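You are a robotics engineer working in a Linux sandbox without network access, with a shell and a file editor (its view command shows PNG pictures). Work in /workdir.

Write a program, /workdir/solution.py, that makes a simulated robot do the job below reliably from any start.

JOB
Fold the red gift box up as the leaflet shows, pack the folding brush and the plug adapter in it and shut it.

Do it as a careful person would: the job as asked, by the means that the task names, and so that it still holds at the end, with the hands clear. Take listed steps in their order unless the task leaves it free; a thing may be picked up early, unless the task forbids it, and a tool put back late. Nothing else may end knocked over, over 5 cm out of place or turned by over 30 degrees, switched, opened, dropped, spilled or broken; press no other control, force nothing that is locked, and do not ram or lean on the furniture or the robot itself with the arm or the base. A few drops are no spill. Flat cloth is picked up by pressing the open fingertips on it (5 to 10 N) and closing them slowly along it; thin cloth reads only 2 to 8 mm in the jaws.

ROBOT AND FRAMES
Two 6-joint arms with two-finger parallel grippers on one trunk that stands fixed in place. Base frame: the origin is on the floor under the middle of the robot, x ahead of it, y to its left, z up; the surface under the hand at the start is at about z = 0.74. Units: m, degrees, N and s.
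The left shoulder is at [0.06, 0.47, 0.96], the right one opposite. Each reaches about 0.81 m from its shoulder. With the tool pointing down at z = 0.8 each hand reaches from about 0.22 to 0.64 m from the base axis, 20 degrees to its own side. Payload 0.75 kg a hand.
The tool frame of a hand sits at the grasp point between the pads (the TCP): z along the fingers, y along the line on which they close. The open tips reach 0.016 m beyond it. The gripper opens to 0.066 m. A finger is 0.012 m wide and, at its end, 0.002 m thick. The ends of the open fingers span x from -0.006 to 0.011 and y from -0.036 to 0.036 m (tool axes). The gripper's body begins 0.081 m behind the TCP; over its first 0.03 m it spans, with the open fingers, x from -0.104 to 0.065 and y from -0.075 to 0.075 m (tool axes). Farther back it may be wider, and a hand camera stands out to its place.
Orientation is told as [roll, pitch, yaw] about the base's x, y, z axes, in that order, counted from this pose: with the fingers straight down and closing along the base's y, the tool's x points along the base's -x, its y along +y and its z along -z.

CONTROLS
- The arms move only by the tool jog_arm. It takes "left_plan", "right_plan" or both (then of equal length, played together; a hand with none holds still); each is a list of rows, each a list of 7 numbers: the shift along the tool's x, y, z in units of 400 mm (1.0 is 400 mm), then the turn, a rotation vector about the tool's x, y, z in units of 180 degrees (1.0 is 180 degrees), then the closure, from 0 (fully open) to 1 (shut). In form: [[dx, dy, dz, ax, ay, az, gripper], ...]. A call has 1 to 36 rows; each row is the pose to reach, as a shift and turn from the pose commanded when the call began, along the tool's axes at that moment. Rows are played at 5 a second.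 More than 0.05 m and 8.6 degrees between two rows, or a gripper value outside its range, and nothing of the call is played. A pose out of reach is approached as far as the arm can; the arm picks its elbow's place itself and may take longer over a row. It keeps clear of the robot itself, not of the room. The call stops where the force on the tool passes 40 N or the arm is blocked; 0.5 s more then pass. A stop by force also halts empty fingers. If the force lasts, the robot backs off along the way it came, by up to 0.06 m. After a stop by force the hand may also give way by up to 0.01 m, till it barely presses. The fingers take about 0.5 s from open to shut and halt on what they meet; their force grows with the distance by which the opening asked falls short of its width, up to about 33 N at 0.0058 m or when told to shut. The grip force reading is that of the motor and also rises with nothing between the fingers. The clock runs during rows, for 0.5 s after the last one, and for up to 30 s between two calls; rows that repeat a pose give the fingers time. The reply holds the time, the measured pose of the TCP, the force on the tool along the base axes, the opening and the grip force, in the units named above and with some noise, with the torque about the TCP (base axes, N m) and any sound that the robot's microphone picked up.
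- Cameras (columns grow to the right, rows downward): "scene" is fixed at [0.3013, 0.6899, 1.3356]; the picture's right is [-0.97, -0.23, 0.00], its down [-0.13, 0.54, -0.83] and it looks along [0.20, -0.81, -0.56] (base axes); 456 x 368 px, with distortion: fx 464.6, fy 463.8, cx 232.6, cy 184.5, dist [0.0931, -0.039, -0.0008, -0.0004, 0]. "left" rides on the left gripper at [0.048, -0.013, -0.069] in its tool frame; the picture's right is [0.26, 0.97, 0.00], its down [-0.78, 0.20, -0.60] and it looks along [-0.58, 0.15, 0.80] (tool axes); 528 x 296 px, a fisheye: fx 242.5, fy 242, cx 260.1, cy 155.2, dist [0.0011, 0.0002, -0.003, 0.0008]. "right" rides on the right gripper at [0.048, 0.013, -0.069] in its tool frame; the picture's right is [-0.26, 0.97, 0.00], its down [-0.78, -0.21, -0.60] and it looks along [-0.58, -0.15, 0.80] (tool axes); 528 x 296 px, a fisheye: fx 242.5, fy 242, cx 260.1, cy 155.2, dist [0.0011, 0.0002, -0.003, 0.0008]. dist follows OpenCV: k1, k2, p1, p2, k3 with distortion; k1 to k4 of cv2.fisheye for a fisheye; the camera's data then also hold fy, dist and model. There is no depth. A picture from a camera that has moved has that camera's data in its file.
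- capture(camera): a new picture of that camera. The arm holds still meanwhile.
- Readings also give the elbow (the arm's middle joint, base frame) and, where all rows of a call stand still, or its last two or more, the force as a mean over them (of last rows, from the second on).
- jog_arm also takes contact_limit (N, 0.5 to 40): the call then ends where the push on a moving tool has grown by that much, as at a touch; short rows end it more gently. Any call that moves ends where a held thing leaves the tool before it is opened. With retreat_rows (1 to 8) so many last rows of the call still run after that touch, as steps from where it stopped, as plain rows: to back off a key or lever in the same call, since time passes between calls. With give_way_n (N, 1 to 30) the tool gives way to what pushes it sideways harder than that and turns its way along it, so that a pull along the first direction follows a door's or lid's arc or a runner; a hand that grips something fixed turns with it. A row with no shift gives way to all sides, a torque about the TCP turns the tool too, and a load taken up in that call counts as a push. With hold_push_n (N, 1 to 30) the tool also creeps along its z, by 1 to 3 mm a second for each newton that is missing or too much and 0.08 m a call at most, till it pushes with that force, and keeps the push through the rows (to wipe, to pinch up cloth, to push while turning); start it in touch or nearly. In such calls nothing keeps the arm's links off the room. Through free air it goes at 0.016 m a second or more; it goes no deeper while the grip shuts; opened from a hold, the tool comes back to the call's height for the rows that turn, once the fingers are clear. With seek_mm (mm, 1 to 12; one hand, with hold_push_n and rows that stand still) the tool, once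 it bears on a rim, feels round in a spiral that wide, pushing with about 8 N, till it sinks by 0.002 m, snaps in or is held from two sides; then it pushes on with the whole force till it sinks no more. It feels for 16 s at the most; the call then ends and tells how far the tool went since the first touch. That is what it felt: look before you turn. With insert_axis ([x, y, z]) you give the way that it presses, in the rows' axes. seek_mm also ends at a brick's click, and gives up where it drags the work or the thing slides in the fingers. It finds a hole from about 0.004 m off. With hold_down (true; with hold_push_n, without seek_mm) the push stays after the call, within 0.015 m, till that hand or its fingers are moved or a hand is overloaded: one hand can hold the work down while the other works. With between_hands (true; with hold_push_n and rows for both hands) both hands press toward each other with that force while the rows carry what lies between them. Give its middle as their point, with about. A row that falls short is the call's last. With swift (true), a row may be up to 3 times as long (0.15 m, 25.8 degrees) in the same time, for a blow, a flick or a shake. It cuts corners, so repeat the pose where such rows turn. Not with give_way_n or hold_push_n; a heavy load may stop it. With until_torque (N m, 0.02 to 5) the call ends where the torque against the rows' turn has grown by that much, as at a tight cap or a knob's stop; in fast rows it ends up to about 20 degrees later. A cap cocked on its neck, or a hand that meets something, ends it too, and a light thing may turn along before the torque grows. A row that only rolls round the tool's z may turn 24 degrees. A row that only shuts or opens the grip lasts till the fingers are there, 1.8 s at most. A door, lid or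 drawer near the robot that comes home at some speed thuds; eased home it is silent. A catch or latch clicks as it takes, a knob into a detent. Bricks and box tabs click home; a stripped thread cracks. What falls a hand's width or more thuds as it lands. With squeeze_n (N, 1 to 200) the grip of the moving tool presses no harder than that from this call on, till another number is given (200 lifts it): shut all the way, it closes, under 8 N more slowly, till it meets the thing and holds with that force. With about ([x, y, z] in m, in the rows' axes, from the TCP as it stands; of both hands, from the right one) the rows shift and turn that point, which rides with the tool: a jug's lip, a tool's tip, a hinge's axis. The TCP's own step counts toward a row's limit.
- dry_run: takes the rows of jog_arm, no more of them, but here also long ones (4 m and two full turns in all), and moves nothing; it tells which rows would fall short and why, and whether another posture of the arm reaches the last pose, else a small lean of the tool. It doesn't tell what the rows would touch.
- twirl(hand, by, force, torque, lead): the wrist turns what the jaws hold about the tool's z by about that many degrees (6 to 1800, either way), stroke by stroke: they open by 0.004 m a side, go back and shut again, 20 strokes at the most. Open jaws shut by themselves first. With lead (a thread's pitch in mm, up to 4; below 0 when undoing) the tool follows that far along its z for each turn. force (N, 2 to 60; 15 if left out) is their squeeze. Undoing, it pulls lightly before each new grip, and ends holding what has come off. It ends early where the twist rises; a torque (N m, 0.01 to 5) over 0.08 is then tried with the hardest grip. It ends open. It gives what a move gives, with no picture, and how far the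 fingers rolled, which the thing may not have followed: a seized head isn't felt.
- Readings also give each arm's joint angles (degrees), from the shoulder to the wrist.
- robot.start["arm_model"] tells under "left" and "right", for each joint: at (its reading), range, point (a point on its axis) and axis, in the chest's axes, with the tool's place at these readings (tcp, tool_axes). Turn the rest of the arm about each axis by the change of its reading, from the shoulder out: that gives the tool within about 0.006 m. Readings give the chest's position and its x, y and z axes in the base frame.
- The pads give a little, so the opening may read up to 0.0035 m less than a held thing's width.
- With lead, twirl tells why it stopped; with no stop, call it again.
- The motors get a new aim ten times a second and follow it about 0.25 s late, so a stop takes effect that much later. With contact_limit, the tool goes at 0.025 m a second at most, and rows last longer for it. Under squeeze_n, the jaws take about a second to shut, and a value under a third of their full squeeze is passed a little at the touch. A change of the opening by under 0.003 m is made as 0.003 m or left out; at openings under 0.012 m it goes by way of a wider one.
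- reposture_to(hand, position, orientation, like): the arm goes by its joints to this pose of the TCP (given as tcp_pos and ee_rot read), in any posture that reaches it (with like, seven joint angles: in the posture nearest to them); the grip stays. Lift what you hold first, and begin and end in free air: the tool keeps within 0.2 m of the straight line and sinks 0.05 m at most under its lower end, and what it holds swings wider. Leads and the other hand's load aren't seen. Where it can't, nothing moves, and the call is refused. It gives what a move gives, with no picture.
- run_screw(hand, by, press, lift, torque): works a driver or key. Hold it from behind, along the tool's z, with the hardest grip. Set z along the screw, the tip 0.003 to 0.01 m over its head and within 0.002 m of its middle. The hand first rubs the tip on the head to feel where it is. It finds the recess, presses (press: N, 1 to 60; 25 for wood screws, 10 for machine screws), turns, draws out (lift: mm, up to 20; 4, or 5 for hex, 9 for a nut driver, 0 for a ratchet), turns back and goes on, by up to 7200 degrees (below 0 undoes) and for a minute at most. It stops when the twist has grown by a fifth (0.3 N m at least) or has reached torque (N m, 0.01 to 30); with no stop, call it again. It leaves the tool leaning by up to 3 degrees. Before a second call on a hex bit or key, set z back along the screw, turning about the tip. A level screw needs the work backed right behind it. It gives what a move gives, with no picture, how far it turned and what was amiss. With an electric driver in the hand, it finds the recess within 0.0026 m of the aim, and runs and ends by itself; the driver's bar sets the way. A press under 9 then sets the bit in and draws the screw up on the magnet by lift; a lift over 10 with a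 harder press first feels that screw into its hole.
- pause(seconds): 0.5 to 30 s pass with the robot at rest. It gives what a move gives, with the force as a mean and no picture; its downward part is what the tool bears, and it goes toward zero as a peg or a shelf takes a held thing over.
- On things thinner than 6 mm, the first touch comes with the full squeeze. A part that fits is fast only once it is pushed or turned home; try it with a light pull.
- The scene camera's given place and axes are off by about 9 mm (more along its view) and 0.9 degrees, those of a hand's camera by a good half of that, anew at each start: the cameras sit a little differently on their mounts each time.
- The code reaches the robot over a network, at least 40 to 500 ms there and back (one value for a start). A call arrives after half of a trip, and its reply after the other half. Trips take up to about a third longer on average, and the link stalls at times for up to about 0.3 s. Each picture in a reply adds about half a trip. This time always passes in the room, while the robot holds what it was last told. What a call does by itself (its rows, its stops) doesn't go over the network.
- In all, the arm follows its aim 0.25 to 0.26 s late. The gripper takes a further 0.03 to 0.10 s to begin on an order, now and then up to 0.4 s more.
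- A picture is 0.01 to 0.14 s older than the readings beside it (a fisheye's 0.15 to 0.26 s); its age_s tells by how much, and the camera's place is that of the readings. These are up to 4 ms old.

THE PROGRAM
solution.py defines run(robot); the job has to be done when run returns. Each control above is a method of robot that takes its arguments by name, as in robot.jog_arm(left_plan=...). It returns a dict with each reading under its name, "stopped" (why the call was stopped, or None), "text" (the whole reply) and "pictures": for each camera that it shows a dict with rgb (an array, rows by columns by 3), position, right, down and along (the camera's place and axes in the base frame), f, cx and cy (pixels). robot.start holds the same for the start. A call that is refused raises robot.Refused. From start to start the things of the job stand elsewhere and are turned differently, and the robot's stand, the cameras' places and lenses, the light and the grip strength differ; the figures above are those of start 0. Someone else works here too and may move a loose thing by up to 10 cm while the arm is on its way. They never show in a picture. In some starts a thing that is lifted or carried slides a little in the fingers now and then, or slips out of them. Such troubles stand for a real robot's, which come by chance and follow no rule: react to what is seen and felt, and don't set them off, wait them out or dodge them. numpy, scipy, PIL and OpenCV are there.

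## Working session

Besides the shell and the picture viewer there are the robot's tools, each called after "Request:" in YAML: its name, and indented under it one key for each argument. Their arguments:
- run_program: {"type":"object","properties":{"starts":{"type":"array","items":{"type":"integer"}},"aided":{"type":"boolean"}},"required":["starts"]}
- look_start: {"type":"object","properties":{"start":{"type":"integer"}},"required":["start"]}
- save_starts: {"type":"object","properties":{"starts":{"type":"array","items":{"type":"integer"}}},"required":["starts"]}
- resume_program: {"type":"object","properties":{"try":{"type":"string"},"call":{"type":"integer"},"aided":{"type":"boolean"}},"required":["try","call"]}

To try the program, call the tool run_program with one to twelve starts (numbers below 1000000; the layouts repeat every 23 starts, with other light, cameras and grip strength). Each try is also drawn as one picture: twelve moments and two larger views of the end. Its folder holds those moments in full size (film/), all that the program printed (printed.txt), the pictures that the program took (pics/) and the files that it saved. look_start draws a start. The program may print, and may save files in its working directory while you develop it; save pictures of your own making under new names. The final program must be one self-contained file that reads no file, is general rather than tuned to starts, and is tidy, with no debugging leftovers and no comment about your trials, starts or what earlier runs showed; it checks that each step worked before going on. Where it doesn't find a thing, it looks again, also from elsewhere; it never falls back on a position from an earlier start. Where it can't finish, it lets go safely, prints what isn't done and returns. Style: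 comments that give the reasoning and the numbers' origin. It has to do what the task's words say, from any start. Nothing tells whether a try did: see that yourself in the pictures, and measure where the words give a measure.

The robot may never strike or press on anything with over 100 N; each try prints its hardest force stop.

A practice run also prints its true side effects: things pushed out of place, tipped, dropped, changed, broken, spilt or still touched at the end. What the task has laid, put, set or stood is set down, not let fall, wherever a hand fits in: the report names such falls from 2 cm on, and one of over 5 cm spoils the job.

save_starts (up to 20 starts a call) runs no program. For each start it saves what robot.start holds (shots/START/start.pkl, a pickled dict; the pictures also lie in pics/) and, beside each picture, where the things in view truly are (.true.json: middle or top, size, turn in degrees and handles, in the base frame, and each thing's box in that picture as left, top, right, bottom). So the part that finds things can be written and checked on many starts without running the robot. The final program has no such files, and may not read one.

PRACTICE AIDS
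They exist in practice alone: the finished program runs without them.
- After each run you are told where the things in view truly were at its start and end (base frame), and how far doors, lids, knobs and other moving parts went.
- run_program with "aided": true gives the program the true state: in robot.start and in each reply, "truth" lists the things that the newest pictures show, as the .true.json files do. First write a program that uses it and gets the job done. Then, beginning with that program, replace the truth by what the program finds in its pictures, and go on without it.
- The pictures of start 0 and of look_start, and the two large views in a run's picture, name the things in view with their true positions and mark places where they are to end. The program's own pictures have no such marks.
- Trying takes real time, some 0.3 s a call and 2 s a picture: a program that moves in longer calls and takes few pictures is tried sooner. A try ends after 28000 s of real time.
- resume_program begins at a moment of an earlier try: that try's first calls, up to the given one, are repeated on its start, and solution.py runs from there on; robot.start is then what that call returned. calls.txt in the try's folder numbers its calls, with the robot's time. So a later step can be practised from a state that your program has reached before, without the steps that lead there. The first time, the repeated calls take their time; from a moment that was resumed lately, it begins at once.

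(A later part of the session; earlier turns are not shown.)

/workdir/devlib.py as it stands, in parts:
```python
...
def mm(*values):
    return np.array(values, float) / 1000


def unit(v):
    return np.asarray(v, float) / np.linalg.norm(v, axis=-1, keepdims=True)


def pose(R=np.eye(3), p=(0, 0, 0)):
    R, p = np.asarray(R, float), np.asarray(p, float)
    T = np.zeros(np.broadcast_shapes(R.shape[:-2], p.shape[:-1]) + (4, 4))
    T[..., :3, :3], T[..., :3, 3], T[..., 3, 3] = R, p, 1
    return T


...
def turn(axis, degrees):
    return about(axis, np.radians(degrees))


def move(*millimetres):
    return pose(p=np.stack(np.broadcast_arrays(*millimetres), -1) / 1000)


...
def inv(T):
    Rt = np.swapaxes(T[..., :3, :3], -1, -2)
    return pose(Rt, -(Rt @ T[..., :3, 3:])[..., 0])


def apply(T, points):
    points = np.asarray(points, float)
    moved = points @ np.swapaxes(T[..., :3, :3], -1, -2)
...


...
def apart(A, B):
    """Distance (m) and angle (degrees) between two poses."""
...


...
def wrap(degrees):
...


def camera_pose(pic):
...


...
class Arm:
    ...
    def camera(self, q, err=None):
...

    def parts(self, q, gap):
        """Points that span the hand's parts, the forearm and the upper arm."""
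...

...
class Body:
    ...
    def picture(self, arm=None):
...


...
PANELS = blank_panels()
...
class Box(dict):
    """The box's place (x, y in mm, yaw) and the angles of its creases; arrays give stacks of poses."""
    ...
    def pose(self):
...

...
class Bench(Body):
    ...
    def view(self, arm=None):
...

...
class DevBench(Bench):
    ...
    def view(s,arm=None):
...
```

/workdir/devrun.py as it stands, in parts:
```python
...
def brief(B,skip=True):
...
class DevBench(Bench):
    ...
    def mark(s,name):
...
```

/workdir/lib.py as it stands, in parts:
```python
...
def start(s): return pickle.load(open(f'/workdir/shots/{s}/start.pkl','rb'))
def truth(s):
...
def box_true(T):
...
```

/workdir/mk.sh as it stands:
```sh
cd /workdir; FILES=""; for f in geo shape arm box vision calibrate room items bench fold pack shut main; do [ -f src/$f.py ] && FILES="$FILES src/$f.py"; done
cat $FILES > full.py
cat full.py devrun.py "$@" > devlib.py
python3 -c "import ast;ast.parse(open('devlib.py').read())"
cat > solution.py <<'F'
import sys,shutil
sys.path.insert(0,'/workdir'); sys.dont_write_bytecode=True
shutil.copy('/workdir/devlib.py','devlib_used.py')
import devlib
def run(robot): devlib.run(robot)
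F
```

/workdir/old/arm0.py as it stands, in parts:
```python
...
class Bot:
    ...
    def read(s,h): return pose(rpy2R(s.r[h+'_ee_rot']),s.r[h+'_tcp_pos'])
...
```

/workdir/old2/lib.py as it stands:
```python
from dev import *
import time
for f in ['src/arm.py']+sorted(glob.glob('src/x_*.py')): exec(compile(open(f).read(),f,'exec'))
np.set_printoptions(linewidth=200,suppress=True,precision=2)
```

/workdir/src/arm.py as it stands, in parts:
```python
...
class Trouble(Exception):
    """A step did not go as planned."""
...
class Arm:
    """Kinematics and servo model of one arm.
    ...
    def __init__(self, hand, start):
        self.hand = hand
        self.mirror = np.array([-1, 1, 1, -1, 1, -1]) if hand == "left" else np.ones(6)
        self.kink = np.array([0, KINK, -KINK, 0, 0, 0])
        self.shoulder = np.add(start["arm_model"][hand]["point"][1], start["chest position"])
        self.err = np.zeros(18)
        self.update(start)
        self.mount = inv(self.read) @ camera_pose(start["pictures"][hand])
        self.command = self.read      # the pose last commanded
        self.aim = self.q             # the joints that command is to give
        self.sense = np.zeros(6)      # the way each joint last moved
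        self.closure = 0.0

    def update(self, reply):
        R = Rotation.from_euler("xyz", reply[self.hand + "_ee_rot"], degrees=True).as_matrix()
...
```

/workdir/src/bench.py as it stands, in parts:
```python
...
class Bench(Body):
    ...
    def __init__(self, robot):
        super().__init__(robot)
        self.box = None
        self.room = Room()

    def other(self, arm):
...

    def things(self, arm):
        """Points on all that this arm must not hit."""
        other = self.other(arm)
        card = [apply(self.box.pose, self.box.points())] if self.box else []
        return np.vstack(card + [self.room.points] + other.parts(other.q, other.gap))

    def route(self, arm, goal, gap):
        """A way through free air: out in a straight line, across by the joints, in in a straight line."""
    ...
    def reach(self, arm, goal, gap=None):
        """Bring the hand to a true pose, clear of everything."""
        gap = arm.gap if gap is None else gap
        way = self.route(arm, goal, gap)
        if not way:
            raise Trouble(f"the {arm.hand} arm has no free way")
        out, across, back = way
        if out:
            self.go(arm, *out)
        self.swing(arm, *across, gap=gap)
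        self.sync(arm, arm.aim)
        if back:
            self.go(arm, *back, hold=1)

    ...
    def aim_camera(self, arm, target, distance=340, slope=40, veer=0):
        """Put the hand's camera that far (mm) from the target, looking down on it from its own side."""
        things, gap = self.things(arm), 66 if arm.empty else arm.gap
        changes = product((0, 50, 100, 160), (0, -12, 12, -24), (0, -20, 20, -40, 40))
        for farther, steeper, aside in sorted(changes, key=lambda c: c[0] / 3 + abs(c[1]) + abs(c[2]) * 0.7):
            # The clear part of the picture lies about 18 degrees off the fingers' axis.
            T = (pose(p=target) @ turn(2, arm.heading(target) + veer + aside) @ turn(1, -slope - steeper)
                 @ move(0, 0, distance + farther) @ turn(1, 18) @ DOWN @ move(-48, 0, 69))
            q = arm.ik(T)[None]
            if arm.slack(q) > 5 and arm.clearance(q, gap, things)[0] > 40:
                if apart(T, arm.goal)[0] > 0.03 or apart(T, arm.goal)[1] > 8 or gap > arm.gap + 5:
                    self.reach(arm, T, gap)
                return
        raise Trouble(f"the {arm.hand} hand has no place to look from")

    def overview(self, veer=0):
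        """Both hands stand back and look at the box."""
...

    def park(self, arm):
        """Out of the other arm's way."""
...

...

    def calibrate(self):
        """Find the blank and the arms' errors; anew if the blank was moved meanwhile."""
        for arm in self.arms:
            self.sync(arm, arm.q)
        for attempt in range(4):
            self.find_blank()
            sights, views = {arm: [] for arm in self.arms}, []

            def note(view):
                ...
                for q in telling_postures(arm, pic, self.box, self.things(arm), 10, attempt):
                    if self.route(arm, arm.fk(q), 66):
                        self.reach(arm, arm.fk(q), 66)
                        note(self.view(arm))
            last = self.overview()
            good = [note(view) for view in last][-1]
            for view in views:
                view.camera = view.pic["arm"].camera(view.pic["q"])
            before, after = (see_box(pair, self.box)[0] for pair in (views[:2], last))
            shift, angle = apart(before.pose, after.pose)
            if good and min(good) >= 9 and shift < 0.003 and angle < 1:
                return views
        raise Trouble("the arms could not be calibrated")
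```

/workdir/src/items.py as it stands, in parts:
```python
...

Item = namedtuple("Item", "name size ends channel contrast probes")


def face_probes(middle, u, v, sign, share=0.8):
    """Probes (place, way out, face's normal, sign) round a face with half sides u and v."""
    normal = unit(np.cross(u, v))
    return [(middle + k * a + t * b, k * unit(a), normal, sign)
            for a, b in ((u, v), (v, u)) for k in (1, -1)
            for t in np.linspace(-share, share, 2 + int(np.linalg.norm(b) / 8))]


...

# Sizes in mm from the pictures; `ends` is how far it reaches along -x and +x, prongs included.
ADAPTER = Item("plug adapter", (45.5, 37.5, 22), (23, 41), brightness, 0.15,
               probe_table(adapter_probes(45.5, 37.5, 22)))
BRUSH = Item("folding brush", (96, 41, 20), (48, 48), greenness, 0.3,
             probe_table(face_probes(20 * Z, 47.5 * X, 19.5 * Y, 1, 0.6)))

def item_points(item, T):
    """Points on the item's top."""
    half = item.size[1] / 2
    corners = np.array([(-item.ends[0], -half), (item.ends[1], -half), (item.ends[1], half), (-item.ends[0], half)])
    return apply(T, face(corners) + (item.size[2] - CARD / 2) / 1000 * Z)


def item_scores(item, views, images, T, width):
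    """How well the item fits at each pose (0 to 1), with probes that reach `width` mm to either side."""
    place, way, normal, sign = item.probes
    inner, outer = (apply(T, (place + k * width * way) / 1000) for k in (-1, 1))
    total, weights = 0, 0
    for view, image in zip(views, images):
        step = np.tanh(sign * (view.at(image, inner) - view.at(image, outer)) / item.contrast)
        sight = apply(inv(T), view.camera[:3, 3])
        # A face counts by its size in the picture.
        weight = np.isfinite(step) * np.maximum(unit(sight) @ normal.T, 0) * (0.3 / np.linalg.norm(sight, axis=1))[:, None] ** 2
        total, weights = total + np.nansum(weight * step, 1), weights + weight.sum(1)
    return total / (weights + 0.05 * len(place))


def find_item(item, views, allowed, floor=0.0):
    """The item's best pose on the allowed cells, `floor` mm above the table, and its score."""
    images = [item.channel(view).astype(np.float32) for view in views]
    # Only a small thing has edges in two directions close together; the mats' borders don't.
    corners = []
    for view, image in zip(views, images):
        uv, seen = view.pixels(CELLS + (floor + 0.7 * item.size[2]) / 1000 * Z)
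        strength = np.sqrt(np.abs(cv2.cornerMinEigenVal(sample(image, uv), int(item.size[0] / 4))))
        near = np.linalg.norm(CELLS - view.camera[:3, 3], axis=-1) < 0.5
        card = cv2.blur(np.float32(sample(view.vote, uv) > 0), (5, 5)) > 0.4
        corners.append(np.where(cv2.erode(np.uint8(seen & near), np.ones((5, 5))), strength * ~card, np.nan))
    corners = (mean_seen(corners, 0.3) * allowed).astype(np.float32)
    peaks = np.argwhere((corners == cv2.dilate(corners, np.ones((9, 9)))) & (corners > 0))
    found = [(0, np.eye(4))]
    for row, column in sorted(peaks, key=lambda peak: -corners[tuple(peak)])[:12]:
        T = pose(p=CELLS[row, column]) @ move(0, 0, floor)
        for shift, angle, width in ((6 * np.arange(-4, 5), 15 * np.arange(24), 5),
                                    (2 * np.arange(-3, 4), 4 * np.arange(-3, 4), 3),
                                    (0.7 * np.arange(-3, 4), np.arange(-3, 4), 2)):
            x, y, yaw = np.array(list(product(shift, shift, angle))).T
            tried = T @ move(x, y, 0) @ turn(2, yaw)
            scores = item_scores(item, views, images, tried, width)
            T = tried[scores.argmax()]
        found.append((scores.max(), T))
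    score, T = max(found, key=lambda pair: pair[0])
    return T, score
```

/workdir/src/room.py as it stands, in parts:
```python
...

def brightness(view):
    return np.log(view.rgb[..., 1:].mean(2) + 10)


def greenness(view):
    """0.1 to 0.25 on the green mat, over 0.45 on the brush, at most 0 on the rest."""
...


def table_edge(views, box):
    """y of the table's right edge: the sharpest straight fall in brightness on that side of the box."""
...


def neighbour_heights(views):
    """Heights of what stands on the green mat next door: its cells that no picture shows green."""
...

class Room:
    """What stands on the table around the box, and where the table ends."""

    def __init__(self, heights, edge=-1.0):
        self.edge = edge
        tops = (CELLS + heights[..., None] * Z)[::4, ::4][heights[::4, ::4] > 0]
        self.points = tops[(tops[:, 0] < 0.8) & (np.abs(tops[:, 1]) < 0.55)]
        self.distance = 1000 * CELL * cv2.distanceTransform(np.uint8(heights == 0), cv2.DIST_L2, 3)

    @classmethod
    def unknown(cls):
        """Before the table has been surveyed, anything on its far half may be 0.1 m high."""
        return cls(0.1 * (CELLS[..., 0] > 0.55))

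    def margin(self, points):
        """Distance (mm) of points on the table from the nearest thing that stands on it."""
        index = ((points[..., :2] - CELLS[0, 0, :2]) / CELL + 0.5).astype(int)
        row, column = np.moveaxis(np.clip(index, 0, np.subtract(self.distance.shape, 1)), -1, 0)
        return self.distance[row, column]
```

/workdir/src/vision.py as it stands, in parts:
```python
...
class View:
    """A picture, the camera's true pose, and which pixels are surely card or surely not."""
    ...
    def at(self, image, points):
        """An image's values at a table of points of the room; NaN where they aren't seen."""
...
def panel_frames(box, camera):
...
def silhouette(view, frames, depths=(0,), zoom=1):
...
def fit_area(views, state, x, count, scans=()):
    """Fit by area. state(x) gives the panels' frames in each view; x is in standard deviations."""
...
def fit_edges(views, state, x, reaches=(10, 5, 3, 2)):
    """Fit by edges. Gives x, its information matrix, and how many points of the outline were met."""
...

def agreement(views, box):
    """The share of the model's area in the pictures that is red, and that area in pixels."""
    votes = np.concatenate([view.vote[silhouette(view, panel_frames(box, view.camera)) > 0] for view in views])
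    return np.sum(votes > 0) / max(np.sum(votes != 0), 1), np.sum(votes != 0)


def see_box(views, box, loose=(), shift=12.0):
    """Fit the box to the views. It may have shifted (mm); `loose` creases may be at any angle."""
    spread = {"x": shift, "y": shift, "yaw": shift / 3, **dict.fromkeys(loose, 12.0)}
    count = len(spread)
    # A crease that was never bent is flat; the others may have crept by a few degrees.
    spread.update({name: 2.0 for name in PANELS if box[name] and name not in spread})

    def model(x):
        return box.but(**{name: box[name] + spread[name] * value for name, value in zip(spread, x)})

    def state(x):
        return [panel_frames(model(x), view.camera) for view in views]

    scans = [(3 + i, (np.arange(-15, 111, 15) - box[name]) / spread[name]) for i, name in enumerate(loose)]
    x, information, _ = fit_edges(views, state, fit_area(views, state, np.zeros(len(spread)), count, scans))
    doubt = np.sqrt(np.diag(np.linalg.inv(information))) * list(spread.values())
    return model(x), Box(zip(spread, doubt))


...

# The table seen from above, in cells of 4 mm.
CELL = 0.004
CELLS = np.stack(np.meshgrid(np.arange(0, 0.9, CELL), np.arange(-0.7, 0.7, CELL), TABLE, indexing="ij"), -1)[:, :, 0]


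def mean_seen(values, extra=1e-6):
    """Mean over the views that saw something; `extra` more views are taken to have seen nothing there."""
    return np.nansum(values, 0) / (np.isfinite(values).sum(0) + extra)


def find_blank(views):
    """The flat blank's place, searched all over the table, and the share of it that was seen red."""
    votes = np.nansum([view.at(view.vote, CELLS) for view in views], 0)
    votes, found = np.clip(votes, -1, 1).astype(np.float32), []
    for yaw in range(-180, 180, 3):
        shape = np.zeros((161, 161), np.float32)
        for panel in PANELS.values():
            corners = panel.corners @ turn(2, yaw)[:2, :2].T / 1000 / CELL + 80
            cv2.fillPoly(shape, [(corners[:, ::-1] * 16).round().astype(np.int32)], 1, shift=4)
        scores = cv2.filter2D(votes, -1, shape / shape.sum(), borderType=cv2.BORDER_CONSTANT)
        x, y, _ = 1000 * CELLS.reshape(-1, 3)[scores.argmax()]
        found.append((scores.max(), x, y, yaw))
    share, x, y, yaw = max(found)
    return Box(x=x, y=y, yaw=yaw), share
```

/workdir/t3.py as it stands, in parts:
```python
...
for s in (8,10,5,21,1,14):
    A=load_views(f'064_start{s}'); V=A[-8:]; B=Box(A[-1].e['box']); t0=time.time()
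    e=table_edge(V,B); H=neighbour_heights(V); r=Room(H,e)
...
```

View /workdir/v/a.png

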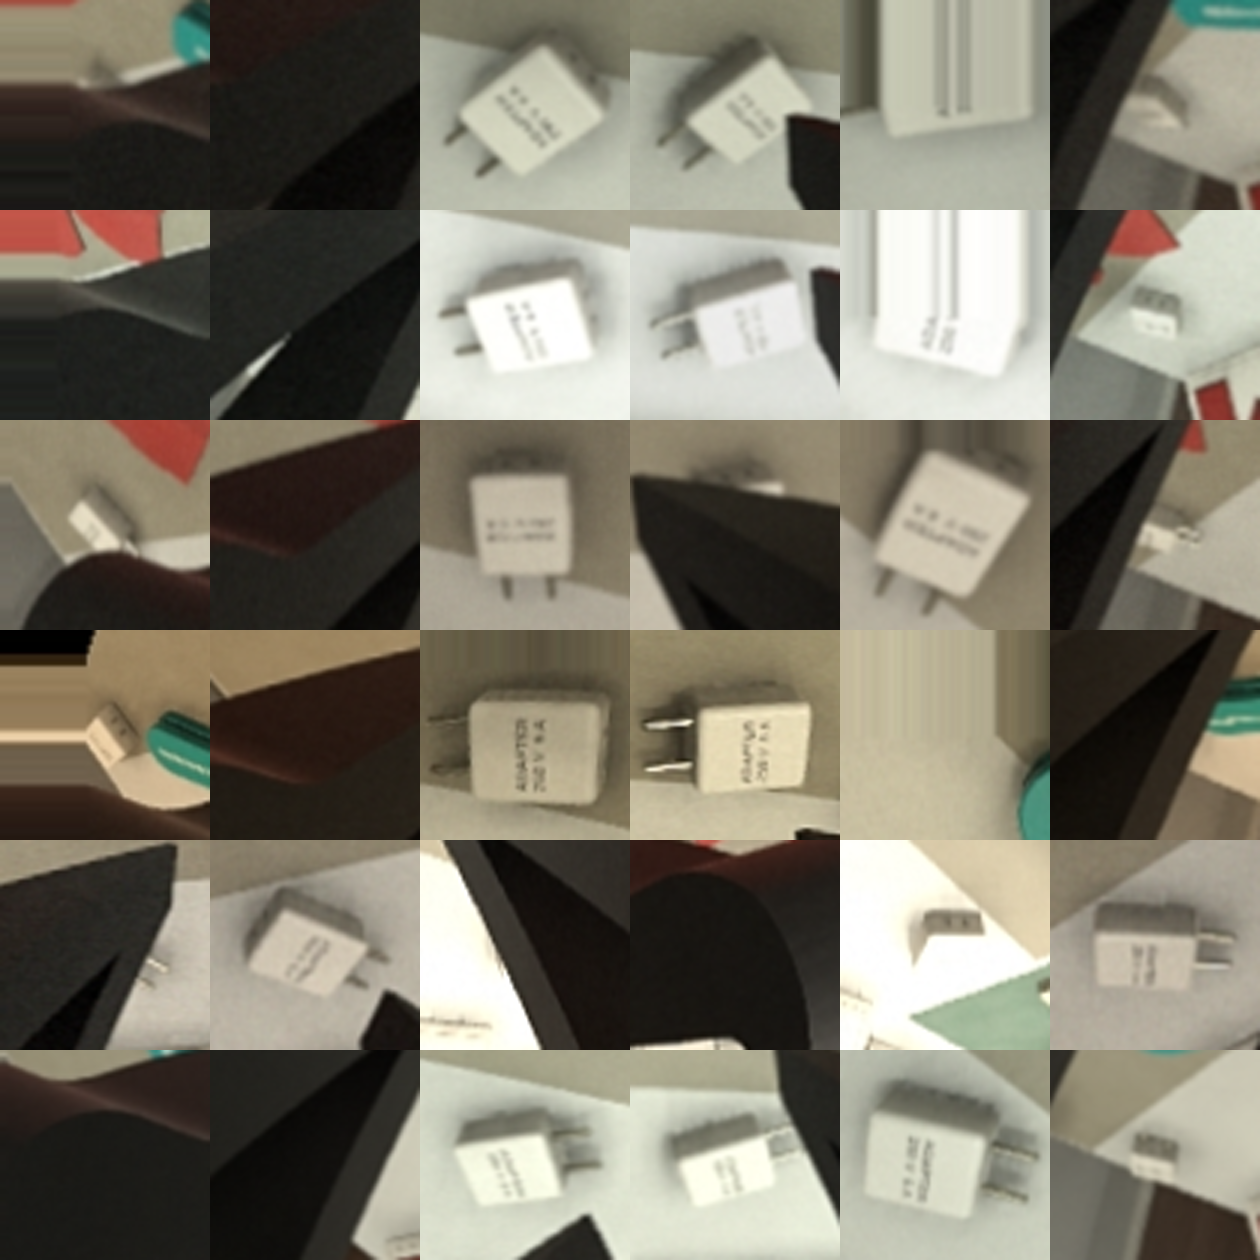

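```bash
cd /workdir; python3 - <<'E'
s=open('src/items.py').read()
i=s.index('def find_item')
s=s[:i]+'''def likely_poses(item, views, images, allowed, floor):
    """The allowed places where, seen from above, there is most of a step on all sides of the item's top."""
    rows, columns = np.nonzero(allowed)
    tops = np.float32([view.at(image, CELLS + (floor + item.size[2]) / 1000 * Z) for view, image in zip(views, images)])
    near = np.float32([nearness(view, CELLS[rows, columns]) for view in views])
    slopes = np.stack(np.gradient(tops, axis=(1, 2)), -1)
    best, yaws = np.zeros(CELLS.shape[:2], np.float32), np.zeros(CELLS.shape[:2])
    for yaw in range(0, 180, 15):
        R, sides = turn(2, yaw)[:2, :2], []
        for axis in (0, 1):
            steps = np.tanh(2 * slopes @ np.float32(R[:, axis]) / item.contrast)
            for k in (1, -1):
                places = [k * R[:, axis] * item.size[axis] + t * R[:, 1 - axis] * item.size[1 - axis]
                          for t in (-0.6, 0, 0.6)]
                side = np.mean([np.roll(steps, -np.round(p / 2000 / CELL).astype(int), (1, 2))[:, rows, columns]
                                for p in places], 0)
                sides.append(-k * np.nansum(near * side, 0) / (np.sum(near * np.isfinite(side), 0) + 0.3))
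        score = np.mean(sides, 0) + np.min(sides, 0)
        better = score > best[rows, columns]
        best[rows[better], columns[better]], yaws[rows[better], columns[better]] = score[better], yaw
    peaks = np.nonzero((best == cv2.dilate(best, np.ones((9, 9)))) & (best > 0))
    return (pose(p=CELLS[peaks]) @ move(0, 0, floor) @ turn(2, yaws[peaks]))[np.argsort(-best[peaks])[:5]]


def find_item(item, views, allowed, floor=0.0):
    """The item's best pose on the allowed cells, `floor` mm above the table, and its score."""
    images = [item.channel(view).astype(np.float32) for view in views]
    found = [(0, np.eye(4))]
    for T, quarter in product(likely_poses(item, views, images, allowed, floor), item.quarters):
        T = T @ turn(2, 90 * quarter)
        for shift, angle, width in ((3, 5, 3), (1, 1.5, 2)):
            x, y, yaw = np.array(list(product(range(-2, 3), repeat=3))).T
            tried = T @ move(shift * x, shift * y, 0) @ turn(2, angle * yaw)
            scores = item_scores(item, views, images, tried, width)
            T = tried[scores.argmax()]
        found.append((scores.max(), T))
    score, T = max(found, key=lambda pair: pair[0])
    return T, score
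'''
s=s.replace('''def item_scores(''','''def nearness(view, points):
    """A picture counts by how large things appear in it."""
    return (0.3 / np.linalg.norm(points - view.camera[:3, 3], axis=-1)) ** 2


def item_scores(''')
s=s.replace('''        sight = apply(inv(T), view.camera[:3, 3])
        # A face counts by its size in the picture.
        weight = np.isfinite(step) * np.maximum(unit(sight) @ normal.T, 0) * (0.3 / np.linalg.norm(sight, axis=1))[:, None] ** 2
''','''        facing = np.maximum(unit(apply(inv(T), view.camera[:3, 3])) @ normal.T, 0)
        weight = np.isfinite(step) * facing * nearness(view, T[:, None, :3, 3])
''')
s=s.replace('"name size ends channel contrast probes"','"name size reach quarters channel contrast probes"').replace('(23, 41), brightness','41, range(4), brightness').replace('(48, 48), greenness','48, range(1), greenness')
s=s.replace("`ends` is how far it reaches along -x and +x, prongs included.","`reach` is along x, prongs included; `quarters` are the turns to tell apart.")
s=s.replace('''    half = item.size[1] / 2
    corners = np.array([(-item.ends[0], -half), (item.ends[1], -half), (item.ends[1], half), (-item.ends[0], half)])
''','''    corners = np.array([(-1, -1), (1, -1), (1, 1), (-1, 1)]) * (item.reach, item.size[1] / 2)
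''')
open('src/items.py','w').write(s)
E
sed -i 's/V=A\[-8:\]/V=A[-int(sys.argv[1]):]/' t3.py; python3 t3.py 8;  python3 t3.py 30
```

```text
8 edge -0.356 478 0.5 |0.58 [ 0.85 -5.61] 1 1.1s (0.34)|0.62 [-6.59 -3.01] -1 0.4s (0.31)
10 edge -0.404 553 0.5 |0.53 [5.27 1.52] 0 1.0s (0.20)|0.50 [-4.85 -5.11] 1 0.4s (0.32)
5 edge -0.300 296 0.4 |0.59 [ 0.01 -1.39] -1 0.9s (0.23)|0.42 [-2.29  1.53] 178 0.3s (0.20)
21 edge -0.304 422 0.4 |0.50 [ 2.45 -2.86] -1 0.9s (0.18)|0.70 [3.46 1.  ] 180 0.3s (0.22)
1 edge -0.252 255 0.3 |0.53 [-2.78 -2.54] 1 0.8s (0.34)|0.71 [3.4  0.84] 179 0.3s (0.16)
14 edge -0.296 295 0.4 |0.59 [ 2.54 -4.95] 2 0.9s (0.38)|0.58 [-5.47  1.8 ] -178 0.3s (0.22)
8 edge -0.356 388 1.6 |0.45 [ 0.85 -5.61] 1 4.3s (0.19)|0.49 [-5.6  -3.21] -0 2.1s (0.30)
10 edge -0.404 465 1.7 |0.46 [4.03 2.53] -3 4.6s (0.18)|0.41 [-6.05 -3.93] -1 1.8s (0.24)
5 edge -0.304 262 1.6 |0.42 [-0.97  0.63] -3 3.8s (0.17)|0.36 [-1.36 -1.3 ] -178 1.9s (0.14)
21 edge -0.304 337 1.6 |0.42 [ 2.45 -2.86] -1 4.2s (0.13)|0.56 [3.46 1.  ] 180 1.8s (0.25)
1 edge -0.252 237 1.7 |0.49 [-2.85 -1.54] 2 4.3s (0.30)|0.54 [2.4  0.85] 179 1.9s (0.19)
14 edge -0.296 266 1.6 |0.49 [ 2.54 -4.95] 2 4.0s (0.13)|0.42 [-5.47  1.8 ] -178 1.7s (0.27)
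```

```bash
cd /workdir; python3 - <<'E'
import re
s=open('src/vision.py').read()
i=s.index('def agreement'); j=s.index('def see_box')
s=s[:i]+'''def mismatch(views, box):
    """Card missing well inside the model's outline, or seen just outside it, as a share of its area."""
    wrong = area = 0
    for view in views:
        mask = silhouette(view, panel_frames(box, view.camera), (0, 1))
        inner, outer, around = (op(mask, np.ones((n, n))) for op, n in ((cv2.erode, 5), (cv2.dilate, 5), (cv2.dilate, 41)))
        wrong += np.sum(inner * (view.vote < 0)) + np.sum((around - outer) * (view.vote > 0))
        area += np.sum(mask * view.open)
    return wrong / area if area > 1500 else 1.0


'''+s[j:]
i=s.index('# The table seen from above')
s=s[:i]+'''def search_box(views, box, distance, angle):
    """The place within that distance (mm) and angle at which most of the model lies on red, and that share."""
    points = box.points()
    points = points[np.random.default_rng(0).permutation(len(points))[:150]]
    votes = [cv2.blur(view.vote, (5, 5)) for view in views]
    for step, degrees in ((20, 12), (6, 3)):
        ticks = np.arange(-distance, distance + 1, step)
        x, y = np.add(np.array(list(product(ticks, ticks))), (box["x"], box["y"])).T
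        found = []
        for yaw in box["yaw"] + np.arange(-angle, angle + 1, degrees):
            placed = apply(box.but(x=x, y=y, yaw=yaw).pose, points)
            shares = np.clip(np.nansum([view.at(v, placed) for view, v in zip(views, votes)], 0), -1, 1).mean(1)
            found.append((shares.max(), x[shares.argmax()], y[shares.argmax()], yaw))
        share, x, y, yaw = max(found)
        box, distance, angle = box.but(x=x, y=y, yaw=wrap(yaw)), 18, 12
    return box, share
'''
open('src/vision.py','w').write(s)
s=open('src/room.py').read()
s=s.replace('''def brightness(view):''','''# The table seen from above, in cells of 4 mm.
CELL = 0.004
CELLS = np.stack(np.meshgrid(np.arange(0, 0.9, CELL), np.arange(-0.7, 0.7, CELL), TABLE, indexing="ij"), -1)[:, :, 0]


def mean_seen(values, extra=1e-6):
    """Mean over the views that saw something; `extra` more views are taken to have seen nothing there."""
    return np.nansum(values, 0) / (np.isfinite(values).sum(0) + extra)


def brightness(view):''')
i=s.index('class Room')
s=s[:i]+'''def cells_of(points):
    index = ((points[..., :2] - CELLS[0, 0, :2]) / CELL + 0.5).astype(int)
    return tuple(np.moveaxis(np.clip(index, 0, np.subtract(CELLS.shape[:2], 1)), -1, 0))


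def distance_map(points):
    """For each cell its distance (mm) from the nearest of the points, seen from above."""
    free = np.ones(CELLS.shape[:2], np.uint8)
    free[cells_of(points)] = 0
    return 1000 * CELL * cv2.distanceTransform(free, cv2.DIST_L2, 5)


def standing_points(heights):
    """Points on the tops of what stands within the arms' reach, 12 mm apart."""
    tops = (CELLS + heights[..., None] * Z)[::3, ::3][heights[::3, ::3] > 0]
    return tops[(tops[:, 0] < 0.8) & (np.abs(tops[:, 1]) < 0.55)]
'''
open('src/room.py','w').write(s)
s=open('src/items.py').read()
s=s.replace(', allowed, floor):',', allowed):').replace('(floor + item.size[2])','item.size[2]').replace(' @ move(0, 0, floor)','').replace(', floor=0.0','').replace(', `floor` mm above the table,',',').replace('allowed, floor)','allowed)')
s=s.replace('''def face_probes''','''def tealness(view):
    return np.maximum(greenness(view) - 0.2, 0)


def face_probes''').replace('range(1), greenness, 0.3','range(1), tealness, 0.15')
s=s.replace('''def item_points''','''ITEMS = ADAPTER, BRUSH


def item_points''').replace(''')))


ITEMS''',''')))
ITEMS''')
open('src/items.py','w').write(s)
E
cat > t.py <<'E'
from lib import *
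for s in range(23):
    S=start(s); pic=S['pictures']['scene']; arms=[Arm(h,S) for h in('left','right')]
    v=View(pic,camera_pose(pic),[p for a in arms for p in a.parts(a.q,a.gap)]); t=time.time()
    B,sh=search_box([v],Box(x=380,y=-80,yaw=0),300,180); T=box_true(truth(s))
    print(s,'%.2f %.0f %.0f %.0f %.1fs'%(sh,B['x']-T['x'],B['y']-T['y'],wrap(B['yaw']-T['yaw']),time.time()-t),end=' | ')
E
python3 t.py
```

```text
0 0.89 46 54 -175 0.6s | 1 0.76 19 117 -164 0.6s | 2 0.85 20 -20 4 0.7s | 3 0.45 29 -5 2 0.6s | 4 0.57 -35 104 176 0.5s | 5 0.43 -42 87 175 0.6s | 6 0.75 37 77 178 0.8s | 7 0.81 21 -28 8 0.8s | 8 0.76 -15 112 -176 0.7s | 9 0.71 6 -45 5 0.7s | 10 0.79 -20 89 -177 0.8s | 11 0.16 18 102 178 0.7s | 12 0.73 -23 72 -178 0.8s | 13 0.80 4 -15 5 0.7s | 14 0.71 -44 145 -161 0.8s | 15 0.87 -42 105 178 0.8s | 16 0.81 -10 105 -174 0.7s | 17 0.78 -31 59 -176 0.7s | 18 0.84 -57 90 -174 0.7s | 19 0.78 -67 109 -176 0.7s | 20 0.89 25 112 179 0.7s | 21 0.54 65 150 -172 0.8s | 22 0.54 15 120 140 0.7s | 
```

```bash
cd /workdir; python3 - <<'E'
s=open('src/vision.py').read()
i=s.index('def search_box')
s=s[:i]+'''def search_box(views, box, distance, angle):
    """The place within that distance (mm) and angle at which most of the model lies on red, and that share."""
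    points = np.random.default_rng(0).permutation(box.points())
    votes = [cv2.blur(view.vote, (5, 5)) for view in views]

    def best_near(x, y, yaw, ticks, count):
        x, y = np.add(list(product(ticks, ticks)), (x, y)).T
        placed = apply(box.but(x=x, y=y, yaw=yaw).pose, points[:count])
        shares = np.clip(np.nansum([view.at(v, placed) for view, v in zip(views, votes)], 0), -1, 1).mean(1)
        return shares.max(), x[shares.argmax()], y[shares.argmax()], yaw

    coarse = [best_near(box["x"], box["y"], box["yaw"] + yaw, np.arange(-distance, distance + 1, 20), 250)
              for yaw in range(-angle, angle + 1, 12)]
    share, x, y, yaw = max(best_near(x, y, yaw + more, np.arange(-24, 25, 6), 2000)
                           for _, x, y, yaw in sorted(coarse)[-6:] for more in (-4, 0, 4))
    return box.but(x=x, y=y, yaw=wrap(yaw)), share
'''
open('src/vision.py','w').write(s)
E
python3 t.py
```

```text
0 0.89 20 -34 1 1.2s | 1 0.70 -1 3 4 1.0s | 2 0.85 8 -20 0 1.1s | 3 0.39 49 95 179 1.2s | 4 0.53 25 18 -1 1.4s | 5 0.40 24 -11 -3 1.4s | 6 0.72 -23 -11 -2 1.3s | 7 0.77 3 -22 1 1.3s | 8 0.73 -9 124 -178 1.4s | 9 0.70 14 -9 -3 1.3s | 10 0.77 -40 -11 -2 1.4s | 11 0.17 0 4 -2 1.4s | 12 0.65 -1 -22 2 1.5s | 13 0.79 -8 3 1 1.4s | 14 0.72 -4 37 0 1.5s | 15 0.85 4 11 -2 1.3s | 16 0.77 -4 5 -1 1.2s | 17 0.77 11 -15 0 1.1s | 18 0.83 -11 4 3 1.3s | 19 0.75 7 9 3 1.4s | 20 0.88 5 6 -1 1.5s | 21 0.48 29 24 2 1.6s | 22 0.51 -17 8 -1 1.4s | 
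```

```bash
cd /workdir; python3 - <<'E'
s=open('src/bench.py').read()
s=s.replace('''        self.room = Room()
''','''        self.items = {}           # their poses by name, once seen
        self.edge = -1.0          # y of the table's right edge
        # Until the table has been surveyed, anything on its far half may be 0.1 m high.
        self.standing = standing_points(0.1 * (CELLS[..., 0] > 0.55))
''')
s=s.replace('''    def things(self, arm):
        """Points on all that this arm must not hit."""
        other = self.other(arm)
        card = [apply(self.box.pose, self.box.points())] if self.box else []
        return np.vstack(card + [self.room.points] + other.parts(other.q, other.gap))
''','''    def scenery(self):
        """Points on what lies and stands around the box."""
        return np.vstack([self.standing] + [item_points(item, self.items[item.name])
                                            for item in ITEMS if item.name in self.items])

    def things(self, arm):
        """Points on all that this arm must not hit."""
        other = self.other(arm)
        card = [apply(self.box.pose, self.box.points())] if self.box else []
        return np.vstack(card + [self.scenery()] + other.parts(other.q, other.gap))
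''')
s=s.replace('''        way = self.route(arm, goal, gap)
        if not way:
''','''        way = self.route(arm, goal, gap)
        if not way and not self.other(arm).busy and not arm.busy:
            arm.busy = True
            try:
                self.park(self.other(arm))
            finally:
                arm.busy = False
            way = self.route(arm, goal, gap)
        if not way:
''')
s=s.replace("lies about 18 degrees","lies about 21 degrees").replace("turn(1, 18)","turn(1, 21)")
i=s.index('    def find_blank'); j=s.index('    def calibrate')
s=s[:i]+'''    def look(self, *loose):
        """See where the box is and how its `loose` creases stand; if that fails, from other sides too."""
        for veer in (0, -30, 25):
            views = self.overview(veer)
            box = see_box(views, self.box, loose)
            if mismatch(views, box) > 0.04:
                bent = [name for name in PANELS if name in loose or self.box[name]]
                again = see_box(views, search_box(views, self.box, 140, 48)[0], bent)
                box = min(box, again, key=lambda box: mismatch(views, box))
            if mismatch(views, box) < 0.08:
                self.box = box
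                return
        raise Trouble("the box does not look as it should")

    def glance(self, arm):
        """A last look from just over the work: it takes out what is left of this arm's errors."""
        views = [self.view(arm)]
        box = see_box(views, self.box, shift=3)
        if mismatch(views, box) > 0.1 or apart(box.pose, self.box.pose)[0] > 0.012:
            raise Trouble("the box is not where it was")
        self.box = box

    def find_blank(self):
        """Search the scene picture and, if that isn't enough, the hands' pictures from more and more places."""
        def search(views):
            return search_box(views, Box(x=380, y=-80, yaw=0), 300, 180)

        views = [self.view()]
        for y in (None, 0, -200, 200):
            if y is not None:
                for arm in self.arms:
                    self.aim_camera(arm, mm(380, y, 740), distance=400)
                views += [self.view(arm) for arm in self.arms] + [self.view()]
            box, share = search(views)
            if share > 0.35:
                self.box = box
                self.box, share = search(views + self.overview())
                if share > 0.65:
                    return
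        raise Trouble("the flat box was not found")

'''+s[j:]
s=s.replace("see_box(pair, self.box)[0]","see_box(pair, self.box)")
s+='''
    def sweep(self, x):
        """Pictures of a strip across the table, x mm ahead."""
        views = []
        for arm in self.arms:
            side = np.sign(arm.shoulder[1])
            for y in (-40, 120, 280):
                self.aim_camera(arm, mm(x, side * y, 740), distance=310, slope=35)
                views.append(self.view(arm))
        return views

    def note_item(self, item, views, allowed=True):
        """Search the table, short of the leaflets at its far edge. Tells whether the item was found."""
        x, y, _ = np.moveaxis(CELLS, -1, 0)
        allowed = allowed & (x > 0.15) & (x < 0.73) & (y > self.edge) & (distance_map(self.standing) > 12)
        T, score = find_item(item, views, allowed)
        if score > 0.38:
            self.items[item.name] = T
        return score > 0.38

    def survey(self, views):
        """Learn where the table ends and what is on it."""
        views = views[-2:] + self.sweep(580)
        self.edge = table_edge(views, self.box)
        self.standing = standing_points(neighbour_heights(views))
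        for item in ITEMS:
            self.note_item(item, views)
'''
open('src/bench.py','w').write(s)
s=open('src/vision.py').read()
s=s.replace('''    x, information, _ = fit_edges(views, state, fit_area(views, state, np.zeros(len(spread)), count, scans))
    doubt = np.sqrt(np.diag(np.linalg.inv(information))) * list(spread.values())
    return model(x), Box(zip(spread, doubt))
''','''    return model(fit_edges(views, state, fit_area(views, state, np.zeros(len(spread)), count, scans))[0])
''')
open('src/vision.py','w').write(s)
s=open('src/arm.py').read()
s=s.replace('''        self.closure = 0.0
''','''        self.closure = 0.0
        self.busy = False             # at work, and not to be sent out of the way
''')
open('src/arm.py','w').write(s)
E
cat > exp.py <<'E'
_fi=find_item
def find_item(*a):
    r=_fi(*a); print(a[0].name[:4],'%.2f'%r[1],r[0][:2,3]*1000); return r
def body(b,resumed):
    views=b.calibrate(); b.survey(views); print(brief(b.box),'edge',b.edge,len(b.standing))
    b.mark('survey')
E
sh mk.sh exp.py; grep -n "pickle.dump(b.log" devrun.py
```

```text
60:    finally: pickle.dump(b.log,open('log.pkl','wb'))
```

Request:
run_program:
  starts: [0,1,2,3,4,5,6,7,8,9,10,11]
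  aided: true

```text
start 0: the program ran to its end; ended at 144 s after 100 calls; force stops 0; side effects: none; picture: runs/065_start0/film.png
truly, at the start (base frame, m): red gift box middle [0.3, -0.108, 0.741], turned -17.0 degrees; folding brush middle [0.602, 0.066, 0.75], turned 158.0 degrees; red gift box inside top [0.3, -0.107, 0.743], turned -17.0 degrees; plug adapter middle [0.5, -0.222, 0.751], turned -4.0 degrees; red gift box lid middle [0.353, 0.069, 0.741], turned to -0.0 degrees (shut 90.0, open 0.0); red gift box lid flap middle [0.377, 0.151, 0.741], turned to -0.0 degrees (shut 90.0, open 0.0); red gift box back wall middle [0.327, -0.017, 0.741], turned to -0.0 degrees (shut 90.0, open 0.0); red gift box left lid wing middle [0.25, 0.103, 0.741], turned to 0.0 degrees (shut 90.0, open 0.0); red gift box right lid wing middle [0.457, 0.041, 0.741], turned to 0.0 degrees (shut 90.0, open 0.0); short finger middle [0.465, 0.195, 0.76], turned -90.0 degrees; red gift box right front ear middle [0.388, -0.231, 0.741], turned to -0.0 degrees (shut 90.0, open 0.0); red gift box left back ear middle [0.211, 0.015, 0.741], turned to 0.0 degrees (shut 90.0, open 0.0); red gift box right back ear middle [0.441, -0.054, 0.741], turned to 0.0 degrees (shut 90.0, open 0.0); long finger middle [0.465, 0.245, 0.766], turned -90.0 degrees; long finger middle [0.515, 0.195, 0.766], turned -90.0 degrees; red gift box inner wall middle [0.254, -0.26, 0.741], turned to -0.0 degrees (shut 90.0, open 0.0)
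truly, at the end (base frame, m): red gift box middle [0.3, -0.108, 0.741], turned -17.0 degrees; folding brush middle [0.602, 0.066, 0.75], turned 158.0 degrees; red gift box inside top [0.3, -0.107, 0.743], turned -17.0 degrees; plug adapter middle [0.5, -0.222, 0.751], turned -4.0 degrees; diffuser bowl middle [0.565, 0.37, 0.796], turned -90.0 degrees; long finger middle [0.465, 0.245, 0.766], turned -90.0 degrees; short finger middle [0.515, 0.245, 0.76], turned -90.0 degrees; short finger middle [0.565, 0.245, 0.76], turned -90.0 degrees; short finger middle [0.465, 0.195, 0.76], turned -90.0 degrees; long finger middle [0.515, 0.195, 0.766], turned -90.0 degrees; long finger middle [0.565, 0.195, 0.766], turned -90.0 degrees; red gift box right front ear middle [0.388, -0.231, 0.741], turned to -0.0 degrees (shut 90.0, open 0.0); center button middle [0.45, 0.455, 0.749], turned -90.0 degrees; red gift box right side middle [0.415, -0.143, 0.741], turned to -0.0 degrees (shut 90.0, open 0.0); red gift box lid flap middle [0.377, 0.151, 0.741], turned to -0.0 degrees (shut 90.0, open 0.0); air baffle middle [0.47, 0.535, 0.752], turned -90.0 degrees
truly, parts that move: red gift box lid turns from 90 (shut) to 0 (open) degrees: -0 at the start, -0 to -0 on the way, -0 at the end; red gift box lid flap turns from 90 (shut) to 0 (open) degrees: -0 at the start, -0 to -0 on the way, -0 at the end; red gift box back wall turns from 90 (shut) to 0 (open) degrees: -0 at the start, -0 to -0 on the way, -0 at the end; red gift box left lid wing turns from 90 (shut) to 0 (open) degrees: 0 at the start, 0 to 0 on the way, 0 at the end; red gift box right lid wing turns from 90 (shut) to 0 (open) degrees: 0 at the start, 0 to 0 on the way, 0 at the end; red gift box right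 front ear turns from 90 (shut) to 0 (open) degrees: -0 at the start, -0 to -0 on the way, -0 at the end; red gift box left back ear turns from 90 (shut) to 0 (open) degrees: 0 at the start, 0 to 0 on the way, 0 at the end; red gift box right back ear turns from 90 (shut) to 0 (open) degrees: 0 at the start, 0 to 0 on the way, 0 at the end
plug 0.61 [ 496.2 -230.6]
fold 0.65 [600.  68.]
(300 -107 -16.7)  edge -0.35199999999999965 827
MARK survey 100 pics 33 wall 73 cpu 20 sim 144

start 1: the program ran to its end; ended at 184 s after 104 calls; force stops 0; side effects: none; picture: runs/065_start1/film.png
truly, at the start (base frame, m): red gift box middle [0.361, -0.077, 0.741], turned -28.0 degrees; folding brush middle [0.572, -0.182, 0.75], turned -164.0 degrees; red gift box inside top [0.362, -0.075, 0.743], turned -28.0 degrees; plug adapter middle [0.655, 0.159, 0.751], turned -44.0 degrees; lamp lens middle [0.487, 0.735, 0.753], turned -90.0 degrees; red gift box right front ear middle [0.424, -0.214, 0.741], turned to -0.0 degrees (shut 90.0, open 0.0); red gift box front wall middle [0.316, -0.161, 0.741], turned to -0.0 degrees (shut 90.0, open 0.0); red gift box wall top middle [0.302, -0.189, 0.741], turned to -0.0 degrees (shut 90.0, open 0.0); red gift box inner wall middle [0.287, -0.217, 0.741], turned to -0.0 degrees (shut 90.0, open 0.0); heat dial middle [0.487, 0.796, 0.748], turned -50.0 degrees; air baffle middle [0.52, 0.635, 0.752], turned -90.0 degrees; medium roller middle [0.559, 0.734, 0.771], turned -90.0 degrees; small roller middle [0.487, 0.859, 0.771], turned -90.0 degrees; red gift box right side middle [0.467, -0.133, 0.741], turned to -0.0 degrees (shut 90.0, open 0.0); center button middle [0.5, 0.555, 0.749], turned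 -90.0 degrees; small roller middle [0.559, 0.796, 0.771], turned -90.0 degrees
truly, at the end (base frame, m): red gift box middle [0.361, -0.077, 0.741], turned -28.0 degrees; folding brush middle [0.572, -0.182, 0.75], turned -164.0 degrees; red gift box inside top [0.362, -0.075, 0.743], turned -28.0 degrees; plug adapter middle [0.655, 0.159, 0.751], turned -44.0 degrees; long finger middle [0.515, 0.345, 0.766], turned -90.0 degrees; short finger middle [0.515, 0.295, 0.76], turned -90.0 degrees; long finger middle [0.565, 0.295, 0.766], turned -90.0 degrees; short finger middle [0.565, 0.345, 0.76], turned -90.0 degrees; long finger middle [0.615, 0.295, 0.766], turned -90.0 degrees; red gift box right front ear middle [0.424, -0.214, 0.741], turned to -0.0 degrees (shut 90.0, open 0.0); short finger middle [0.615, 0.345, 0.76], turned -90.0 degrees; diffuser bowl middle [0.615, 0.47, 0.796], turned -90.0 degrees; red gift box lid flap middle [0.487, 0.163, 0.741], turned to -0.0 degrees (shut 90.0, open 0.0); red gift box right side middle [0.467, -0.133, 0.741], turned to -0.0 degrees (shut 90.0, open 0.0); red gift box inner wall middle [0.287, -0.217, 0.741], turned to -0.0 degrees (shut 90.0, open 0.0); red gift box wall top middle [0.302, -0.189, 0.741], turned to -0.0 degrees (shut 90.0, open 0.0)
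truly, parts that move: red gift box right front ear turns from 90 (shut) to 0 (open) degrees: -0 at the start, -0 to -0 on the way, -0 at the end; red gift box front wall turns from 90 (shut) to 0 (open) degrees: -0 at the start, -0 to -0 on the way, -0 at the end; red gift box wall top turns from 90 (shut) to 0 (open) degrees: -0 at the start, -0 to -0 on the way, -0 at the end; red gift box inner wall turns from 90 (shut) to 0 (open) degrees: -0 at the start, -0 to -0 on the way, -0 at the end; red gift box right side turns from 90 (shut) to 0 (open) degrees: -0 at the start, -0 to -0 on the way, -0 at the end; red gift box left front ear turns from 90 (shut) to 0 (open) degrees: -0 at the start, -0 to -0 on the way, -0 at the end; red gift box left side turns from 90 (shut) to 0 (open) degrees: -0 at the start, -0 to -0 on the way, -0 at the end; red gift box back wall turns from 90 (shut) to 0 (open) degrees: -0 at the start, -0 to -0 on the way, -0 at the end
plug 0.55 [648.7 150.1]
fold 0.71 [ 568.6 -182.8]
(360 -77 -28.0)  edge -0.25199999999999956 459
MARK survey 104 pics 33 wall 80 cpu 20 sim 183

start 2: the program ran to its end; ended at 155 s after 99 calls; force stops 0; side effects: none; picture: runs/065_start2/film.png
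truly, at the start (base frame, m): red gift box middle [0.346, -0.166, 0.741], turned -4.0 degrees; folding brush middle [0.568, -0.027, 0.75], turned -128.0 degrees; red gift box inside top [0.346, -0.165, 0.743], turned -4.0 degrees; plug adapter middle [0.557, -0.259, 0.751], turned 29.0 degrees; lamp lens middle [0.437, 0.635, 0.753], turned -90.0 degrees; medium roller middle [0.509, 0.634, 0.771], turned -90.0 degrees; small roller middle [0.509, 0.696, 0.771], turned -90.0 degrees; heat dial middle [0.437, 0.696, 0.748], turned -50.0 degrees; small roller middle [0.437, 0.759, 0.771], turned -90.0 degrees; air baffle middle [0.47, 0.535, 0.752], turned -90.0 degrees; medium roller middle [0.509, 0.759, 0.771], turned -90.0 degrees; red gift box inner wall middle [0.336, -0.325, 0.741], turned to -0.0 degrees (shut 90.0, open 0.0); large roller middle [0.581, 0.634, 0.771], turned -90.0 degrees; red gift box wall top middle [0.338, -0.293, 0.741], turned to -0.0 degrees (shut 90.0, open 0.0); center button middle [0.45, 0.455, 0.749], turned -90.0 degrees; large roller middle [0.581, 0.696, 0.771], turned -90.0 degrees
truly, at the end (base frame, m): red gift box middle [0.346, -0.166, 0.741], turned -4.0 degrees; folding brush middle [0.568, -0.027, 0.75], turned -128.0 degrees; red gift box inside top [0.346, -0.165, 0.743], turned -4.0 degrees; plug adapter middle [0.557, -0.259, 0.751], turned 29.0 degrees; diffuser bowl middle [0.565, 0.37, 0.796], turned -90.0 degrees; long finger middle [0.465, 0.245, 0.766], turned -90.0 degrees; short finger middle [0.515, 0.245, 0.76], turned -90.0 degrees; red gift box right front ear middle [0.46, -0.266, 0.741], turned to -0.0 degrees (shut 90.0, open 0.0); short finger middle [0.565, 0.245, 0.76], turned -90.0 degrees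; short finger middle [0.465, 0.195, 0.76], turned -90.0 degrees; long finger middle [0.515, 0.195, 0.766], turned -90.0 degrees; center button middle [0.45, 0.455, 0.749], turned -90.0 degrees; long finger middle [0.565, 0.195, 0.766], turned -90.0 degrees; red gift box right side middle [0.466, -0.174, 0.741], turned to -0.0 degrees (shut 90.0, open 0.0); red gift box wall top middle [0.338, -0.293, 0.741], turned to -0.0 degrees (shut 90.0, open 0.0); red gift box inner wall middle [0.336, -0.325, 0.741], turned to -0.0 degrees (shut 90.0, open 0.0)
truly, parts that move: red gift box inner wall turns from 90 (shut) to 0 (open) degrees: -0 at the start, -0 to -0 on the way, -0 at the end; red gift box wall top turns from 90 (shut) to 0 (open) degrees: -0 at the start, -0 to -0 on the way, -0 at the end; red gift box left front ear turns from 90 (shut) to 0 (open) degrees: -0 at the start, -0 to -0 on the way, -0 at the end; red gift box front wall turns from 90 (shut) to 0 (open) degrees: -0 at the start, -0 to -0 on the way, -0 at the end; red gift box left side turns from 90 (shut) to 0 (open) degrees: -0 at the start, -0 to -0 on the way, -0 at the end; red gift box left back ear turns from 90 (shut) to 0 (open) degrees: 0 at the start, 0 to 0 on the way, 0 at the end; red gift box right front ear turns from 90 (shut) to 0 (open) degrees: -0 at the start, -0 to -0 on the way, -0 at the end; red gift box back wall turns from 90 (shut) to 0 (open) degrees: -0 at the start, -0 to -0 on the way, -0 at the end
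plug 0.56 [ 552.7 -271.2]
fold 0.63 [561.  -31.6]
(340 -168 -4.0)  edge -0.35599999999999965 704
MARK survey 99 pics 33 wall 77 cpu 21 sim 155

start 3: the program ran to its end; ended at 170 s after 100 calls; force stops 0; side effects: none; picture: runs/065_start3/film.png
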